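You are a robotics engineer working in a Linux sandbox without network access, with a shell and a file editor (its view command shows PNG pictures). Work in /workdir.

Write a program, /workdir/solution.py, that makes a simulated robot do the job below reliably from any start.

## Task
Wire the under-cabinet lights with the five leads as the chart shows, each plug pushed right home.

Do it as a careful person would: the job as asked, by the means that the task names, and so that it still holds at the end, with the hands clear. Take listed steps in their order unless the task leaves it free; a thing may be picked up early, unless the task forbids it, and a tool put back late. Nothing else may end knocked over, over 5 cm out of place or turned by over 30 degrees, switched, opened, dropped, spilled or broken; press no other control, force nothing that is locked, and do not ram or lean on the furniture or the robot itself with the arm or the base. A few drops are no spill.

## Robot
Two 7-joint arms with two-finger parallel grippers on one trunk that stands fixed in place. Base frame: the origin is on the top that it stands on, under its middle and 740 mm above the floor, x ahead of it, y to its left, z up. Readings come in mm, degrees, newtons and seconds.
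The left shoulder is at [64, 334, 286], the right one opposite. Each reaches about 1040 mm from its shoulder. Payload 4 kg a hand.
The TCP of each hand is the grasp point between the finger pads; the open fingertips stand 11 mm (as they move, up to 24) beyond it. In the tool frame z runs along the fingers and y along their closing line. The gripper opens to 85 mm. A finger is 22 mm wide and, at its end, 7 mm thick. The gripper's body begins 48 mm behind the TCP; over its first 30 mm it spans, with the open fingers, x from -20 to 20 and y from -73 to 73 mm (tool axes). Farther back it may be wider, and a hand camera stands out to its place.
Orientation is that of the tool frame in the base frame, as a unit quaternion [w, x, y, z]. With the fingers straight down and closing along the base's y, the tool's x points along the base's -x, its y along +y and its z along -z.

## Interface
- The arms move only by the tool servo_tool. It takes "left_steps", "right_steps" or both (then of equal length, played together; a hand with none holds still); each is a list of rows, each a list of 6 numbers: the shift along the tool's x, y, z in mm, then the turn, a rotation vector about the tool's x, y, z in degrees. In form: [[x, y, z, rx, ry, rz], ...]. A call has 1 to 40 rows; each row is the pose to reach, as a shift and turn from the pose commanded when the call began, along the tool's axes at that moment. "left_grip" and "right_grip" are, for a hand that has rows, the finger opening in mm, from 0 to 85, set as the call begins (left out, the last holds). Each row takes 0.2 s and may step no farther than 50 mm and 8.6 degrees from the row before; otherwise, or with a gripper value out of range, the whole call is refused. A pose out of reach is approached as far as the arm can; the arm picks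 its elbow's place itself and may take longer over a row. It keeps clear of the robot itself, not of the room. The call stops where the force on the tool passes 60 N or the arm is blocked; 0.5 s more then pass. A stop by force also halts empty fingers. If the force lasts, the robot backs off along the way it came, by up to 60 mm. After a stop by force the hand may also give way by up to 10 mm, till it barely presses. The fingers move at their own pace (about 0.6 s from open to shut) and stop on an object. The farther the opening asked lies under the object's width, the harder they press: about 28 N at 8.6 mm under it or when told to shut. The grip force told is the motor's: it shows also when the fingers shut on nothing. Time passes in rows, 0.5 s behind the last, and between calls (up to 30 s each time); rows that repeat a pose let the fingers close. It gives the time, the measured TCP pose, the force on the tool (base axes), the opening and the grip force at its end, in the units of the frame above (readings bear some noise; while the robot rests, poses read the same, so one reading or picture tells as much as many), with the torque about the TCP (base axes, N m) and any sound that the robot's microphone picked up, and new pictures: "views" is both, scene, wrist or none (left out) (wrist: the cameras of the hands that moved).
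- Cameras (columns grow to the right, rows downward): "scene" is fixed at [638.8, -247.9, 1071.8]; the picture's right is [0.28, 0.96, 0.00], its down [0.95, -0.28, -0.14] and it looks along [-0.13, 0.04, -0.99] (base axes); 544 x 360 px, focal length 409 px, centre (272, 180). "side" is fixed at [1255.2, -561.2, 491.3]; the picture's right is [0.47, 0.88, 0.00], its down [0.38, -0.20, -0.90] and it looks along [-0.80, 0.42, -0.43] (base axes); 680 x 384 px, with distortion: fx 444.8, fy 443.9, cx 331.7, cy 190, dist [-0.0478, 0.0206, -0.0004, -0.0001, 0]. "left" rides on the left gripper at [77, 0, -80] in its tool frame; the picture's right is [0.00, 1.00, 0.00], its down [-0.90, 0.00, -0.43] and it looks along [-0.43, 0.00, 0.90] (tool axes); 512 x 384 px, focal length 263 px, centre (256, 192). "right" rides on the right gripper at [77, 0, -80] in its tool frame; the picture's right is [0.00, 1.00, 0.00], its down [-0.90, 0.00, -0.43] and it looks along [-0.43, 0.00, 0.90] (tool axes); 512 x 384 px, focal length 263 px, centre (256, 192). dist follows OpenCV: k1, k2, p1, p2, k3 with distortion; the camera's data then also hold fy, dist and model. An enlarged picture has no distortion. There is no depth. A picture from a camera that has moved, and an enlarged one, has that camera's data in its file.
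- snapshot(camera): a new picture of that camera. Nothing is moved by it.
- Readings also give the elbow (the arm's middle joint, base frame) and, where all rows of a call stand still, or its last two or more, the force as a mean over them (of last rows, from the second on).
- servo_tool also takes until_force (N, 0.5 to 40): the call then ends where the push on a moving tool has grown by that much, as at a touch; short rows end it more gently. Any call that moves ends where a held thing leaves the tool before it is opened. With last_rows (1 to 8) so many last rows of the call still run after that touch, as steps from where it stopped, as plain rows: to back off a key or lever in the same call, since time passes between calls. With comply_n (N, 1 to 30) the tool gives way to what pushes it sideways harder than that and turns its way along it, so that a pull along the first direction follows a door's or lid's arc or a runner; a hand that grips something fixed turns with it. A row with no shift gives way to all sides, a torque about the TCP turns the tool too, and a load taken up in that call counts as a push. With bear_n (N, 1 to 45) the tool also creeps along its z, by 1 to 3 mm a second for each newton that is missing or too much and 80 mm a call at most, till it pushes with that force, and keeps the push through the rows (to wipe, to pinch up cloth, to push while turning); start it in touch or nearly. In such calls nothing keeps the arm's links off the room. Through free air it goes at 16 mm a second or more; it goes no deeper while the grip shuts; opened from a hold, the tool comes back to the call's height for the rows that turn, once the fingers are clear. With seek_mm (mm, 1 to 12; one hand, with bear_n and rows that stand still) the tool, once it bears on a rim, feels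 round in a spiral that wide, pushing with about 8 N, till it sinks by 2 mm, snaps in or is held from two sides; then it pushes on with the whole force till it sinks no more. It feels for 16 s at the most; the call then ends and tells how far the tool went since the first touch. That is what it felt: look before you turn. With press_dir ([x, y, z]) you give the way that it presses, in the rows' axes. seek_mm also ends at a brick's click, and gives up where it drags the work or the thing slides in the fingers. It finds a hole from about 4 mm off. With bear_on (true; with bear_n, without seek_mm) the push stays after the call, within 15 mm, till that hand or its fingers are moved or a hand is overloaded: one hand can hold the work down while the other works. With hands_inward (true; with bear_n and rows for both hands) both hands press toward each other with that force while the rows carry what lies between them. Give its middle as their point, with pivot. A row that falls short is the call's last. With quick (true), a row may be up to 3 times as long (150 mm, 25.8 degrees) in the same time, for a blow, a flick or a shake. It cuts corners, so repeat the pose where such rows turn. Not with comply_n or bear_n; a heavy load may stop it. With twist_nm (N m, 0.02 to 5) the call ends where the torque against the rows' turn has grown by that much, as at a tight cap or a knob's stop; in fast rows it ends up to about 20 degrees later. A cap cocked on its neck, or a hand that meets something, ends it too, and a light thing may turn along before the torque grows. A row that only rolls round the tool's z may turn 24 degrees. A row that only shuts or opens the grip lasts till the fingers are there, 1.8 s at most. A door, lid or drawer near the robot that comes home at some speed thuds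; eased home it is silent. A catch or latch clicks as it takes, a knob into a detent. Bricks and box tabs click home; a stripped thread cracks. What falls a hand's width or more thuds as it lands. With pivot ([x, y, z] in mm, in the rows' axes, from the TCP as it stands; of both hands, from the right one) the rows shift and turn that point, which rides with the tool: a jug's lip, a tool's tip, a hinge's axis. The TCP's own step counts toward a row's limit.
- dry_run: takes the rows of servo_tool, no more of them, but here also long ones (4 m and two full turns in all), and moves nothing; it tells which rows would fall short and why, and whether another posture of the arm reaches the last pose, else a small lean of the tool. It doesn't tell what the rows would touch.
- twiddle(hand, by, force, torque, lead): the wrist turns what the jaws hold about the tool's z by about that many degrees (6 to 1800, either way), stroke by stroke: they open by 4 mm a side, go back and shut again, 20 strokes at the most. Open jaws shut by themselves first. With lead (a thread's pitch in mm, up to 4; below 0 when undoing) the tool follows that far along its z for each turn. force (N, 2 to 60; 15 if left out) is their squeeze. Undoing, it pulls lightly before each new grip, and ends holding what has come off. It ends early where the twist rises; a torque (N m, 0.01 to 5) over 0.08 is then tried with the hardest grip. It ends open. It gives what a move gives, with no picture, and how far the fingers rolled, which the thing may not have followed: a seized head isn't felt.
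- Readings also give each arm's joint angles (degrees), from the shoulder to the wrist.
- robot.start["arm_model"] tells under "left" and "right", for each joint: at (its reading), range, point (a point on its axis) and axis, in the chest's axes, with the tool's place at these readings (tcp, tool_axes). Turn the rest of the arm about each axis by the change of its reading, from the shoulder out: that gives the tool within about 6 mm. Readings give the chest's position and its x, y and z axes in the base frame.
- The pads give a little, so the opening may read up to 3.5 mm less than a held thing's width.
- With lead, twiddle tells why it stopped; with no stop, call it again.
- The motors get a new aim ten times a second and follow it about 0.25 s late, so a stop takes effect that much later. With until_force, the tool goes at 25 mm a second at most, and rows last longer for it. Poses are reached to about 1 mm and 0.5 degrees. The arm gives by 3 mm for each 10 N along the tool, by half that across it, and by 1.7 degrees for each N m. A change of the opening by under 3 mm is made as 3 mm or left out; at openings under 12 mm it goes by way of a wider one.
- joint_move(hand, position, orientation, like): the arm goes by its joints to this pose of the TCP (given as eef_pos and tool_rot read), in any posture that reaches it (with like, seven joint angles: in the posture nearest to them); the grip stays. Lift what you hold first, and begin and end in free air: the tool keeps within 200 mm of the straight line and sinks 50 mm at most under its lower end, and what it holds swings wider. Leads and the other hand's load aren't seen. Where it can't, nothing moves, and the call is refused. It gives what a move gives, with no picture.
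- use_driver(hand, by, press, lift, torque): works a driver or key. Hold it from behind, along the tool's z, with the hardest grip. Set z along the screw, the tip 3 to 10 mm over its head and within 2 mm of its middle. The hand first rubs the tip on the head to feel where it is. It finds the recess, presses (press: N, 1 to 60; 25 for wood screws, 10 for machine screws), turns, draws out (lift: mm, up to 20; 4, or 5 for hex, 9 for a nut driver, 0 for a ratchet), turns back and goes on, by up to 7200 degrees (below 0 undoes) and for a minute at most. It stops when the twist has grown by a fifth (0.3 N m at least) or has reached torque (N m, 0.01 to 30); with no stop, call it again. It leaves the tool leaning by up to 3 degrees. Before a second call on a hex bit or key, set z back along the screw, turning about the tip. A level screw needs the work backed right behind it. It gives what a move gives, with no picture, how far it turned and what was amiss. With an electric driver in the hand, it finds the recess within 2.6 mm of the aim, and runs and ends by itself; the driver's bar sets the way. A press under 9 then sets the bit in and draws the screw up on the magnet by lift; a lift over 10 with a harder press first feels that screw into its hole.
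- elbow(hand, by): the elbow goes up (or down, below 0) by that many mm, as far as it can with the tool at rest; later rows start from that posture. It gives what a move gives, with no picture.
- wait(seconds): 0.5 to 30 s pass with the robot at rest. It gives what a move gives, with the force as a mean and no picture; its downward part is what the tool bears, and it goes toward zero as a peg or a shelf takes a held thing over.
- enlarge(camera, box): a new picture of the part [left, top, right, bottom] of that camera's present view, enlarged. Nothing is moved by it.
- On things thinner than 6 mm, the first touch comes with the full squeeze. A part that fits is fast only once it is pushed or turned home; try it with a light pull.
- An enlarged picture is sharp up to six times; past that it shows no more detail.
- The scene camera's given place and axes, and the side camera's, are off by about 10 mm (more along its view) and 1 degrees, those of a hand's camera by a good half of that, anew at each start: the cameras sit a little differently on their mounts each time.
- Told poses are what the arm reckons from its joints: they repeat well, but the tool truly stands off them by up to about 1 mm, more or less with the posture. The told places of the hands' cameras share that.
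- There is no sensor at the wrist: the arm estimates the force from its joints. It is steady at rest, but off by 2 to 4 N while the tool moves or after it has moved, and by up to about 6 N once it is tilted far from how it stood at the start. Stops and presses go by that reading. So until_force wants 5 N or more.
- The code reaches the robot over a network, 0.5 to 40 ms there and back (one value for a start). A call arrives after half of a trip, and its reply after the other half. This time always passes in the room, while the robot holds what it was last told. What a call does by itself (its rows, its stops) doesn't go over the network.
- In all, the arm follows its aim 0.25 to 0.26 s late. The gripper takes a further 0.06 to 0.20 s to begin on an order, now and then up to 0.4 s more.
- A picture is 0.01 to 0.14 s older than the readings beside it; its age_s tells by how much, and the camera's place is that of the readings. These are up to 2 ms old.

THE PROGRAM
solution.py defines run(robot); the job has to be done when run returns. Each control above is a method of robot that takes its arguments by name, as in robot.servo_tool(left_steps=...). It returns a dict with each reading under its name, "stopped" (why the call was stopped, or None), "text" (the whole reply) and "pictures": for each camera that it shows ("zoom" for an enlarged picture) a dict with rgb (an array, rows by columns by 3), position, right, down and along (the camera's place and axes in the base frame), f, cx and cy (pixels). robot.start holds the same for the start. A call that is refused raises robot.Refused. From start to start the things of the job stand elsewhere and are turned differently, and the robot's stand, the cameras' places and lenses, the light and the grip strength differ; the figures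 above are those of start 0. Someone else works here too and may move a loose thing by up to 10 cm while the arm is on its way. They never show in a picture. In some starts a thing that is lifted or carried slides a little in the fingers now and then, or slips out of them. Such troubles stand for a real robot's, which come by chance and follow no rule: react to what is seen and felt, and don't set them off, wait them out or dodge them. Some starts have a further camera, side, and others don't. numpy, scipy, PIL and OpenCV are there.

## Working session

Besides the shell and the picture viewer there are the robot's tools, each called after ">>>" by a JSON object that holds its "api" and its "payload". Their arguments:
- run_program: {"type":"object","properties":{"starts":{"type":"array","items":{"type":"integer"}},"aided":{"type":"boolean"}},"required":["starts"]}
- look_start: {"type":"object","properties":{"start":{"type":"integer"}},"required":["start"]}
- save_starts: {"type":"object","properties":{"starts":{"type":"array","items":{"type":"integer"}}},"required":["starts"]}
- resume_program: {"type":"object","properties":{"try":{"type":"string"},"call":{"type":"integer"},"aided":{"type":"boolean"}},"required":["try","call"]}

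Start 0 reads:
time: 0.0
left_eef_pos: [459.2, -26.7, 377.9]
left_tool_rot: [0.0, 0.001, 1.0, 0.0]
left_wrist_force: [0.0, 0.0, 0.0]
left_wrist_torque: [0.0, 0.0, 0.0]
left_gripper_width: 85.2
left_finger_force: 0.0
left_joint angles: [42.7, 32.1, 2.3, 49.6, -1.2, 98.3, 139.2]
left_elbow: [227.8, 182.1, 642.0]
right_eef_pos: [437.1, -478.1, 347.6]
right_tool_rot: [0.0, 0.0, 1.0, 0.0]
right_wrist_force: [0.0, 0.0, 0.0]
right_wrist_torque: [0.0, 0.0, 0.0]
right_gripper_width: 85.2
right_finger_force: 0.0
right_joint angles: [18.2, 16.5, 54.3, 85.7, -13.4, 84.7, -143.8]
right_elbow: [180.9, -299.1, 688.1]
chest position: [-0.1, 0.1, 285.8]
chest axes: [[1.0, 0.0, 0.0], [0.0, 1.0, 0.0], [0.0, 0.0, 1.0]]
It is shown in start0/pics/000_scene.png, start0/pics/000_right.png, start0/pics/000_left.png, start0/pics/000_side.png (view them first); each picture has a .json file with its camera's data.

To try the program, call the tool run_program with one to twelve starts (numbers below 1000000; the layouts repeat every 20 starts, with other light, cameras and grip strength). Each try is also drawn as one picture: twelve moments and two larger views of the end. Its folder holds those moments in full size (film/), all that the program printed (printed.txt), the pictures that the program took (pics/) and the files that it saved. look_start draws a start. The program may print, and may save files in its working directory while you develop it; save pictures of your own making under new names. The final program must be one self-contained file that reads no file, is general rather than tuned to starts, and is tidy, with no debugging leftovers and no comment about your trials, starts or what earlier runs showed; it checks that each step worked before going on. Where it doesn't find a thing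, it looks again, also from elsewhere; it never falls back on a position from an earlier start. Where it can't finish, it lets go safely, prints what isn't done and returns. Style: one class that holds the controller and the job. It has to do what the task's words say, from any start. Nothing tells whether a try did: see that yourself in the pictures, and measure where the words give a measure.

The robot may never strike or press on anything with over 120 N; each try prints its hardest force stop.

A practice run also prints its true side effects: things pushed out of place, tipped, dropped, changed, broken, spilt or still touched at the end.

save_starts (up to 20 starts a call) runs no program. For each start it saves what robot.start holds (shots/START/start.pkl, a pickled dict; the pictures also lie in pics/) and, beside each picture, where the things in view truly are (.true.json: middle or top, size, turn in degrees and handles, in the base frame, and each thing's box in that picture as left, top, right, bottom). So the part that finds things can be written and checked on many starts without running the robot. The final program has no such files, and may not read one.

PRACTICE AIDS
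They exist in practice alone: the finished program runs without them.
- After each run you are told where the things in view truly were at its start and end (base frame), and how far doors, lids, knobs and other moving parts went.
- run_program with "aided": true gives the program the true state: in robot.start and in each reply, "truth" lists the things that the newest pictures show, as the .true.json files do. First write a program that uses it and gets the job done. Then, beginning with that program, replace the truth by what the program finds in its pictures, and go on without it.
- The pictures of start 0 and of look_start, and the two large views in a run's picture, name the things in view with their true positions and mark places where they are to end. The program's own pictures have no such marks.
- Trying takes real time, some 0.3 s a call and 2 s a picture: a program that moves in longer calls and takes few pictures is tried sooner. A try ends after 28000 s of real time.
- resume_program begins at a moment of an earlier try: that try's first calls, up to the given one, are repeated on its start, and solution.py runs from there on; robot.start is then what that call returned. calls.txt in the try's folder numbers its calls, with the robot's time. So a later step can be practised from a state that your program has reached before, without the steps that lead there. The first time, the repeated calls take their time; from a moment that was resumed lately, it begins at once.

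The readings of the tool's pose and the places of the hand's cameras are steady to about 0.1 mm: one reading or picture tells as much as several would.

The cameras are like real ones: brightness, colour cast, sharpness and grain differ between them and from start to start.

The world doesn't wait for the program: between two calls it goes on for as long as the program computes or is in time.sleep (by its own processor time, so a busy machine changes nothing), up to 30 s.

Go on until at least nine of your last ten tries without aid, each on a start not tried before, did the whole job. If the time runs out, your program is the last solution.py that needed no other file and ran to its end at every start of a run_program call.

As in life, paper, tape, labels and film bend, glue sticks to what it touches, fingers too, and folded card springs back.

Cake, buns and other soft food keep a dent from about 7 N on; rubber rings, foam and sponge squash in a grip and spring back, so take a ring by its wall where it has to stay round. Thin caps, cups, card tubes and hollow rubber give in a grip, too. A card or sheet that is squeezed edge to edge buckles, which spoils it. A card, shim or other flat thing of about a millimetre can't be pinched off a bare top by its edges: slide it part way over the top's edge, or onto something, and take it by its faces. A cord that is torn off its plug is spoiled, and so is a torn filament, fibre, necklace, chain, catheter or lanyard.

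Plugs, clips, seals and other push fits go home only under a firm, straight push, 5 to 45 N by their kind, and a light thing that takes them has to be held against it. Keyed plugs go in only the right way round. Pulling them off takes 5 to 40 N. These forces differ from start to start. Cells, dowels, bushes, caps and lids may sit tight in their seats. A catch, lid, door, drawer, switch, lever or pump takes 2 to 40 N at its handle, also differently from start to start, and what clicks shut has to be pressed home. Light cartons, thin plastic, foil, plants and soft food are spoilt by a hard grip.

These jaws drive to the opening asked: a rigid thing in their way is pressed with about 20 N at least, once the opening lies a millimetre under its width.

```bash
cd /workdir; ls -laR . | head -50; cat start0/pics/*.json | head -150
```

```text
.:
total 16
drwxr-xr-x  4 agent agent 4096 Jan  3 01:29 .
drwxr-xr-x 22 root  root  4096 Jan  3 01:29 ..
drwxr-xr-x  2 agent agent 4096 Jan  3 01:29 pics
drwxr-xr-x  3 agent agent 4096 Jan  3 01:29 start0

./pics:
total 8
drwxr-xr-x 2 agent agent 4096 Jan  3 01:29 .
drwxr-xr-x 4 agent agent 4096 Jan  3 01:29 ..

./start0:
total 12
drwxr-xr-x 3 agent agent 4096 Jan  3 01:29 .
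drwxr-xr-x 4 agent agent 4096 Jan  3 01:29 ..
drwxr-xr-x 2 agent agent 4096 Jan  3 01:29 pics

./start0/pics:
total 1284
drwxr-xr-x 2 agent agent   4096 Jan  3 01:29 .
drwxr-xr-x 3 agent agent   4096 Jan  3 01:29 ..
-rw-r--r-- 1 agent agent    193 Jan  1  1970 000_left.json
-rw-r--r-- 1 agent agent 302389 Jan  1  1970 000_left.png
-rw-r--r-- 1 agent agent    195 Jan  1  1970 000_right.json
-rw-r--r-- 1 agent agent 224136 Jan  1  1970 000_right.png
-rw-r--r-- 1 agent agent    195 Jan  1  1970 000_scene.json
-rw-r--r-- 1 agent agent 350247 Jan  1  1970 000_scene.png
-rw-r--r-- 1 agent agent    276 Jan  1  1970 000_side.json
-rw-r--r-- 1 agent agent 406015 Jan  1  1970 000_side.png
{"position": [381.1, -26.9, 459.2], "right": [0.0011, 1.0, 0.0004], "down": [0.9028, -0.0012, 0.4302], "along": [0.4302, -0.0001, -0.9028], "f": 262.6, "cx": 256.0, "cy": 192.0, "age_s": 0.019}{"position": [358.9, -478.1, 427.7], "right": [-0.0007, 1.0, -0.0005], "down": [0.9027, 0.0008, 0.4302], "along": [0.4302, -0.0002, -0.9027], "f": 262.6, "cx": 256.0, "cy": 192.0, "age_s": 0.027}{"position": [638.8, -247.9, 1071.8], "right": [0.2805, 0.9599, 0.0], "down": [0.9506, -0.2778, -0.1386], "along": [-0.133, 0.0389, -0.9904], "f": 408.8, "cx": 272.0, "cy": 180.0, "age_s": 0.062}{"position": [1255.2, -561.2, 491.3], "right": [0.4679, 0.8838, 0.0], "down": [0.3769, -0.1995, -0.9045], "along": [-0.7994, 0.4232, -0.4264], "f": 444.8, "cx": 331.7, "cy": 190.0, "fy": 443.9, "dist": [-0.0478, 0.0206, -0.0004, -0.0001, 0], "model": "radial", "age_s": 0.107}
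```

View /workdir/start0/pics/000_scene.png

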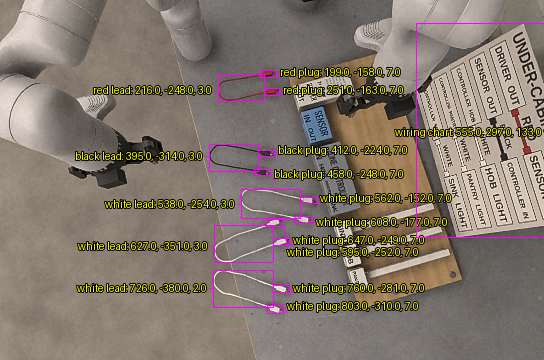

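View /workdir/start0/pics/000_right.png

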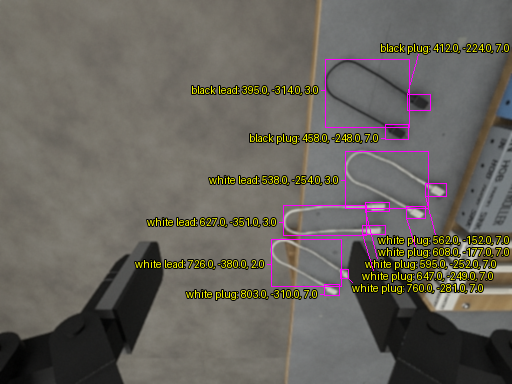

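View /workdir/start0/pics/000_left.png

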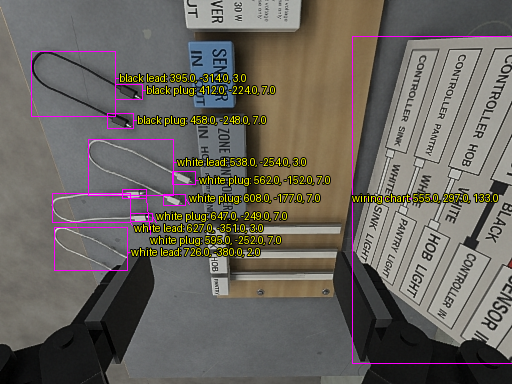

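View /workdir/start0/pics/000_side.png

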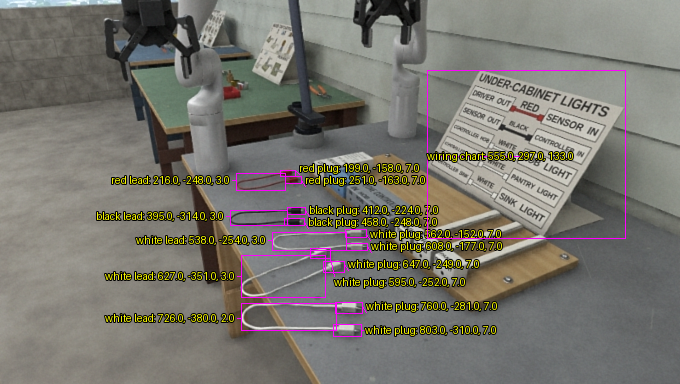

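>>> {"api": "save_starts", "payload": {"starts": [0,1,2,3,4,5,6,7,8,9,10,11,12,13,14,15,16,17,18,19]}}

```text
shots/0: start.pkl, pics/000_scene.true.json, pics/000_right.true.json, pics/000_left.true.json, pics/000_side.true.json
shots/1: start.pkl, pics/000_scene.true.json, pics/000_right.true.json, pics/000_left.true.json, pics/000_side.true.json
shots/2: start.pkl, pics/000_scene.true.json, pics/000_right.true.json, pics/000_left.true.json, pics/000_side.true.json
shots/3: start.pkl, pics/000_scene.true.json, pics/000_right.true.json, pics/000_left.true.json, pics/000_side.true.json
shots/4: start.pkl, pics/000_scene.true.json, pics/000_right.true.json, pics/000_left.true.json, pics/000_side.true.json
shots/5: start.pkl, pics/000_scene.true.json, pics/000_right.true.json, pics/000_left.true.json, pics/000_side.true.json
shots/6: start.pkl, pics/000_scene.true.json, pics/000_right.true.json, pics/000_left.true.json, pics/000_side.true.json
shots/7: start.pkl, pics/000_scene.true.json, pics/000_right.true.json, pics/000_left.true.json, pics/000_side.true.json
shots/8: start.pkl, pics/000_scene.true.json, pics/000_right.true.json, pics/000_left.true.json, pics/000_side.true.json
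shots/9: start.pkl, pics/000_scene.true.json, pics/000_right.true.json, pics/000_left.true.json, pics/000_side.true.json
shots/10: start.pkl, pics/000_scene.true.json, pics/000_right.true.json, pics/000_left.true.json, pics/000_side.true.json
shots/11: start.pkl, pics/000_scene.true.json, pics/000_right.true.json, pics/000_left.true.json, pics/000_side.true.json
shots/12: start.pkl, pics/000_scene.true.json, pics/000_right.true.json, pics/000_left.true.json, pics/000_side.true.json
shots/13: start.pkl, pics/000_scene.true.json, pics/000_right.true.json, pics/000_left.true.json, pics/000_side.true.json
shots/14: start.pkl, pics/000_scene.true.json, pics/000_right.true.json, pics/000_left.true.json, pics/000_side.true.json
shots/15: start.pkl, pics/000_scene.true.json, pics/000_right.true.json, pics/000_left.true.json, pics/000_side.true.json
shots/16: start.pkl, pics/000_scene.true.json, pics/000_right.true.json, pics/000_left.true.json, pics/000_side.true.json
shots/17: start.pkl, pics/000_scene.true.json, pics/000_right.true.json, pics/000_left.true.json, pics/000_side.true.json
shots/18: start.pkl, pics/000_scene.true.json, pics/000_right.true.json, pics/000_left.true.json, pics/000_side.true.json
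shots/19: start.pkl, pics/000_scene.true.json, pics/000_right.true.json, pics/000_left.true.json, pics/000_side.true.json
```

```bash
cd /workdir; ls -R shots | head -40; nproc; free -g; python3 -V; pip list 2>/dev/null
```

```text
shots:
0
1
10
11
12
13
14
15
16
17
18
19
2
3
4
5
6
7
8
9

shots/0:
pics
start.pkl

shots/0/pics:
000_left.json
000_left.png
000_left.true.json
000_right.json
000_right.png
000_right.true.json
000_scene.json
000_scene.png
000_scene.true.json
000_side.json
000_side.png
000_side.true.json

2
               total        used        free      shared  buff/cache   available
Mem:               3           0           3           0           0           3
Swap:              0           0           0
Python 3.13.15
```

```bash
cd /workdir; python3 -c "
import pickle, numpy, scipy, cv2, PIL
print(numpy.__version__, scipy.__version__, cv2.__version__, PIL.__version__)
s=pickle.load(open('shots/0/start.pkl','rb'))
for k,v in s.items():
    if k=='pictures':
        for c,p in v.items(): print(c,{a:(b.shape if a=='rgb' else b) for a,b in p.items()})
    else: print(k,v)
"; cat shots/0/pics/000_scene.true.json; echo; cat shots/0/pics/000_side.true.json; which gcc g++ cc
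```

```text
2.3.5 1.16.1 4.12.0 12.3.0
stopped None
text time: 0.0
left_eef_pos: [459.2, -26.7, 377.9]
left_tool_rot: [0.0, 0.001, 1.0, 0.0]
left_wrist_force: [0.0, 0.0, 0.0]
left_wrist_torque: [0.0, 0.0, 0.0]
left_gripper_width: 85.2
left_finger_force: 0.0
left_joint angles: [42.7, 32.1, 2.3, 49.6, -1.2, 98.3, 139.2]
left_elbow: [227.8, 182.1, 642.0]
right_eef_pos: [437.1, -478.1, 347.6]
right_tool_rot: [0.0, 0.0, 1.0, 0.0]
right_wrist_force: [0.0, 0.0, 0.0]
right_wrist_torque: [0.0, 0.0, 0.0]
right_gripper_width: 85.2
right_finger_force: 0.0
right_joint angles: [18.2, 16.5, 54.3, 85.7, -13.4, 84.7, -143.8]
right_elbow: [180.9, -299.1, 688.1]
chest position: [-0.1, 0.1, 285.8]
chest axes: [[1.0, 0.0, 0.0], [0.0, 1.0, 0.0], [0.0, 0.0, 1.0]]
time 0.0
left_eef_pos [459.2, -26.7, 377.9]
left_tool_rot [0.0, 0.001, 1.0, 0.0]
left_wrist_force [0.0, 0.0, 0.0]
left_wrist_torque [0.0, 0.0, 0.0]
left_gripper_width 85.2
left_finger_force 0.0
left_joint angles [42.7, 32.1, 2.3, 49.6, -1.2, 98.3, 139.2]
left_elbow [227.8, 182.1, 642.0]
right_eef_pos [437.1, -478.1, 347.6]
right_tool_rot [0.0, 0.0, 1.0, 0.0]
right_wrist_force [0.0, 0.0, 0.0]
right_wrist_torque [0.0, 0.0, 0.0]
right_gripper_width 85.2
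right_finger_force 0.0
right_joint angles [18.2, 16.5, 54.3, 85.7, -13.4, 84.7, -143.8]
right_elbow [180.9, -299.1, 688.1]
chest position [-0.1, 0.1, 285.8]
chest axes [[1.0, 0.0, 0.0], [0.0, 1.0, 0.0], [0.0, 0.0, 1.0]]
scene {'position': array([ 638.8, -247.9, 1071.8]), 'right': array([0.2805, 0.9599, 0.    ]), 'down': array([ 0.9506, -0.2778, -0.1386]), 'along': array([-0.133 ,  0.0389, -0.9904]), 'f': 408.8, 'cx': 272.0, 'cy': 180.0, 'age_s': 0.062, 'rgb': (360, 544, 3)}
right {'position': array([ 358.9, -478.1,  427.7]), 'right': array([-7.e-04,  1.e+00, -5.e-04]), 'down': array([9.027e-01, 8.000e-04, 4.302e-01]), 'along': array([ 4.302e-01, -2.000e-04, -9.027e-01]), 'f': 262.6, 'cx': 256.0, 'cy': 192.0, 'age_s': 0.027, 'rgb': (384, 512, 3)}
left {'position': array([381.1, -26.9, 459.2]), 'right': array([1.1e-03, 1.0e+00, 4.0e-04]), 'down': array([ 0.9028, -0.0012,  0.4302]), 'along': array([ 4.302e-01, -1.000e-04, -9.028e-01]), 'f': 262.6, 'cx': 256.0, 'cy': 192.0, 'age_s': 0.019, 'rgb': (384, 512, 3)}
side {'position': array([1255.2, -561.2,  491.3]), 'right': array([0.4679, 0.8838, 0.    ]), 'down': array([ 0.3769, -0.1995, -0.9045]), 'along': array([-0.7994,  0.4232, -0.4264]), 'f': 444.8, 'cx': 331.7, 'cy': 190.0, 'fy': 443.9, 'dist': array([-0.0478,  0.0206, -0.0004, -0.0001,  0.    ]), 'model': 'radial', 'age_s': 0.107, 'rgb': (384, 680, 3)}
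arm_model {'left': {'at': [42.71, 32.14, 2.32, 49.55, -1.2, 98.34, 139.16], 'range': [[-175.0, 175.0], [-126.0, 126.0], [-175.0, 175.0], [2.0, 145.0], [-175.0, 175.0], [-117.0, 117.0], [-175.0, 175.0]], 'point': [[60.0, 330.0, -128.3], [63.6, 333.9, 0.0], [150.2, 262.7, 178.2], [228.3, 182.0, 356.2], [379.9, 42.0, 386.2], [459.0, -26.8, 401.5], [459.0, -26.8, 234.1]], 'axis': [[0.0, 0.0, -1.0], [0.6783, 0.7348, 0.0], [0.3909, -0.3609, 0.8467], [0.6526, 0.7574, 0.0215], [0.7476, -0.6482, 0.1447], [0.655, 0.7556, 0.0008], [0.0003, 0.0008, -1.0]], 'slides': [False, False, False, False, False, False, False], 'tcp': [459.0, -26.7, 92.0], 'tool_axes': [[-1.0, 0.0014, -0.0003], [0.0014, 1.0, 0.0008], [0.0003, 0.0008, -1.0]]}, 'right': {'at': [18.25, 16.48, 54.34, 85.67, -13.39, 84.67, -143.76], 'range': [[-175.0, 175.0], [-126.0, 126.0], [-175.0, 175.0], [2.0, 145.0], [-175.0, 175.0], [-117.0, 117.0], [-175.0, 175.0]], 'point': [[60.0, -330.0, -128.3], [61.7, -335.1, 0.0], [120.4, -322.5, 201.8], [180.6, -298.7, 402.0], [351.6, -416.2, 381.3], [436.8, -478.3, 371.5], [437.0, -478.2, 204.0]], 'axis': [[0.0, 0.0, 1.0], [-0.3131, 0.9497, 0.0], [-0.2695, -0.0889, -0.9589], [0.5573, 0.7977, -0.2305], [-0.8035, 0.5881, 0.0926], [0.5907, 0.8069, 0.0001], [-0.0003, 0.0001, 1.0]], 'slides': [False, False, False, False, False, False, False], 'tcp': [437.1, -478.2, 62.0], 'tool_axes': [[-1.0, -0.0006, -0.0003], [-0.0006, 1.0, -0.0001], [0.0003, -0.0001, -1.0]]}}
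{"time_s": 0.0, "things": [{"name": "red lead", "centre": [216.0, -248.0, 3.0], "corners": [[197.0, -177.0, 7.0], [189.0, -294.0, 2.0], [231.0, -296.0, 2.0], [249.0, -183.0, 7.0]], "top_z": 7.0, "box": [218, 74, 264, 101]}, {"name": "red plug", "centre": [199.0, -158.0, 7.0], "size": [13.0, 13.0, 44.0], "yaw": -6.0, "tilt": 90, "foot_top_z": [0.0, 13.0], "box": [260, 70, 276, 77]}, {"name": "red plug", "centre": [251.0, -163.0, 7.0], "size": [13.0, 13.0, 44.0], "yaw": -6.0, "tilt": 90, "foot_top_z": [0.0, 13.0], "box": [264, 88, 279, 95]}, {"name": "black lead", "centre": [395.0, -314.0, 3.0], "corners": [[403.0, -242.0, 7.0], [356.0, -350.0, 2.0], [387.0, -370.0, 2.0], [449.0, -266.0, 7.0]], "top_z": 7.0, "box": [209, 144, 258, 171]}, {"name": "black plug", "centre": [412.0, -224.0, 7.0], "size": [13.0, 13.0, 44.0], "yaw": -27.0, "tilt": 90, "foot_top_z": [0.0, 13.0], "box": [258, 150, 274, 156]}, {"name": "black plug", "centre": [458.0, -248.0, 7.0], "size": [13.0, 13.0, 44.0], "yaw": -27.0, "tilt": 90, "foot_top_z": [0.0, 13.0], "box": [254, 169, 270, 175]}, {"name": "white lead", "centre": [538.0, -254.0, 3.0], "corners": [[553.0, -170.0, 7.0], [493.0, -301.0, 2.0], [524.0, -319.0, 2.0], [599.0, -194.0, 7.0]], "top_z": 7.0, "box": [241, 189, 300, 218]}, {"name": "white plug", "centre": [562.0, -152.0, 7.0], "size": [13.0, 13.0, 44.0], "yaw": -28.0, "tilt": 90, "foot_top_z": [0.0, 13.0], "box": [300, 197, 316, 203]}, {"name": "white plug", "centre": [608.0, -177.0, 7.0], "size": [13.0, 13.0, 44.0], "yaw": -28.0, "tilt": 90, "foot_top_z": [0.0, 13.0], "box": [295, 216, 312, 223]}, {"name": "white lead", "centre": [627.0, -351.0, 3.0], "corners": [[648.0, -268.0, 7.0], [596.0, -272.0, 7.0], [616.0, -417.0, 1.0], [649.0, -413.0, 1.0]], "top_z": 7.0, "box": [214, 225, 273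, 262]}, {"name": "white plug", "centre": [595.0, -252.0, 7.0], "size": [13.0, 13.0, 44.0], "yaw": 3.0, "tilt": 90, "foot_top_z": [0.0, 13.0], "box": [266, 219, 283, 226]}, {"name": "white plug", "centre": [647.0, -249.0, 7.0], "size": [13.0, 13.0, 44.0], "yaw": 3.0, "tilt": 90, "foot_top_z": [0.0, 13.0], "box": [273, 238, 289, 245]}, {"name": "white lead", "centre": [726.0, -380.0, 2.0], "corners": [[749.0, -298.0, 7.0], [676.0, -422.0, 0.0], [706.0, -443.0, -2.0], [792.0, -327.0, 7.0]], "top_z": 7.0, "box": [213, 270, 273, 307]}, {"name": "white plug", "centre": [760.0, -281.0, 7.0], "size": [13.0, 13.0, 44.0], "yaw": -34.0, "tilt": 90, "foot_top_z": [0.0, 13.0], "box": [273, 285, 289, 292]}, {"name": "white plug", "centre": [803.0, -310.0, 7.0], "size": [13.0, 13.0, 44.0], "yaw": -34.0, "tilt": 90, "foot_top_z": [0.0, 13.0], "box": [267, 305, 283, 313]}, {"name": "wiring chart", "centre": [555.0, 297.0, 133.0], "size": [420.0, 193.0, 265.0], "yaw": -3.0, "tilt": 0, "foot_top_z": [0.0, 265.0], "box": [416, 23, 544, 237]}]}
{"time_s": 0.0, "things": [{"name": "red lead", "centre": [216.0, -248.0, 3.0], "corners": [[197.0, -177.0, 7.0], [189.0, -294.0, 2.0], [231.0, -296.0, 2.0], [249.0, -183.0, 7.0]], "top_z": 7.0, "box": [236, 173, 285, 190]}, {"name": "red plug", "centre": [199.0, -158.0, 7.0], "size": [13.0, 13.0, 44.0], "yaw": -6.0, "tilt": 90, "foot_top_z": [0.0, 13.0], "box": [280, 170, 295, 176]}, {"name": "red plug", "centre": [251.0, -163.0, 7.0], "size": [13.0, 13.0, 44.0], "yaw": -6.0, "tilt": 90, "foot_top_z": [0.0, 13.0], "box": [285, 176, 301, 183]}, {"name": "black lead", "centre": [395.0, -314.0, 3.0], "corners": [[403.0, -242.0, 7.0], [356.0, -350.0, 2.0], [387.0, -370.0, 2.0], [449.0, -266.0, 7.0]], "top_z": 7.0, "box": [230, 210, 287, 225]}, {"name":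 "black plug", "centre": [412.0, -224.0, 7.0], "size": [13.0, 13.0, 44.0], "yaw": -27.0, "tilt": 90, "foot_top_z": [0.0, 13.0], "box": [287, 207, 305, 214]}, {"name": "black plug", "centre": [458.0, -248.0, 7.0], "size": [13.0, 13.0, 44.0], "yaw": -27.0, "tilt": 90, "foot_top_z": [0.0, 13.0], "box": [284, 218, 304, 225]}, {"name": "white lead", "centre": [538.0, -254.0, 3.0], "corners": [[553.0, -170.0, 7.0], [493.0, -301.0, 2.0], [524.0, -319.0, 2.0], [599.0, -194.0, 7.0]], "top_z": 7.0, "box": [272, 232, 346, 250]}, {"name": "white plug", "centre": [562.0, -152.0, 7.0], "size": [13.0, 13.0, 44.0], "yaw": -28.0, "tilt": 90, "foot_top_z": [0.0, 13.0], "box": [345, 229, 366, 237]}, {"name": "white plug", "centre": [608.0, -177.0, 7.0], "size": [13.0, 13.0, 44.0], "yaw": -28.0, "tilt": 90, "foot_top_z": [0.0, 13.0], "box": [346, 243, 367, 250]}, {"name": "white lead", "centre": [627.0, -351.0, 3.0], "corners": [[648.0, -268.0, 7.0], [596.0, -272.0, 7.0], [616.0, -417.0, 1.0], [649.0, -413.0, 1.0]], "top_z": 7.0, "box": [241, 255, 325, 297]}, {"name": "white plug", "centre": [595.0, -252.0, 7.0], "size": [13.0, 13.0, 44.0], "yaw": 3.0, "tilt": 90, "foot_top_z": [0.0, 13.0], "box": [310, 248, 330, 258]}, {"name": "white plug", "centre": [647.0, -249.0, 7.0], "size": [13.0, 13.0, 44.0], "yaw": 3.0, "tilt": 90, "foot_top_z": [0.0, 13.0], "box": [323, 261, 344, 272]}, {"name": "white lead", "centre": [726.0, -380.0, 2.0], "corners": [[749.0, -298.0, 7.0], [676.0, -422.0, 0.0], [706.0, -443.0, -2.0], [792.0, -327.0, 7.0]], "top_z": 7.0, "box": [241, 303, 336, 330]}, {"name": "white plug", "centre": [760.0, -281.0, 7.0], "size": [13.0, 13.0, 44.0], "yaw": -34.0, "tilt": 90, "foot_top_z": [0.0, 13.0], "box": [335, 302, 362, 313]}, {"name": "white plug", "centre": [803.0, -310.0, 7.0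], "size": [13.0, 13.0, 44.0], "yaw": -34.0, "tilt": 90, "foot_top_z": [0.0, 13.0], "box": [333, 324, 361, 336]}, {"name": "wiring chart", "centre": [555.0, 297.0, 133.0], "size": [420.0, 193.0, 265.0], "yaw": -3.0, "tilt": 0, "foot_top_z": [0.0, 265.0], "box": [427, 70, 625, 238]}]}which: no gcc in (/usr/local/sbin:/usr/local/bin:/usr/sbin:/usr/bin:/sbin:/bin)
which: no g++ in (/usr/local/sbin:/usr/local/bin:/usr/sbin:/usr/bin:/sbin:/bin)
which: no cc in (/usr/local/sbin:/usr/local/bin:/usr/sbin:/usr/bin:/sbin:/bin)
```

```bash
cd /workdir; mkdir -p v; python3 -c "
import cv2, numpy as np
for cam,name in (('scene','sc'),('side','sd')):
  for b in range(4):
    ims=[cv2.imread(f'shots/{i}/pics/000_{cam}.png') for i in range(b*6,min(20,b*6+6))]
    print([i.shape for i in ims])
    ims=[cv2.resize(i,(680,450 if cam=='scene' else 384)) for i in ims]
    while len(ims)<6: ims.append(ims[0]*0)
    cv2.imwrite(f'v/{name}{b}.png',np.vstack([np.hstack(ims[0:2]),np.hstack(ims[2:4]),np.hstack(ims[4:6])]))
"
```

```text
[(360, 544, 3), (360, 544, 3), (360, 544, 3), (360, 544, 3), (360, 544, 3), (360, 544, 3)]
[(360, 544, 3), (360, 544, 3), (360, 544, 3), (360, 544, 3), (360, 544, 3), (360, 544, 3)]
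[(360, 544, 3), (360, 544, 3), (360, 544, 3), (360, 544, 3), (360, 544, 3), (360, 544, 3)]
[(360, 544, 3), (360, 544, 3)]
[(384, 680, 3), (384, 680, 3), (384, 680, 3), (384, 680, 3), (384, 680, 3), (384, 680, 3)]
[(384, 680, 3), (384, 680, 3), (384, 680, 3), (384, 680, 3), (384, 680, 3), (384, 680, 3)]
[(384, 680, 3), (384, 680, 3), (384, 680, 3), (384, 680, 3), (384, 680, 3), (384, 680, 3)]
[(384, 680, 3), (384, 680, 3)]
```

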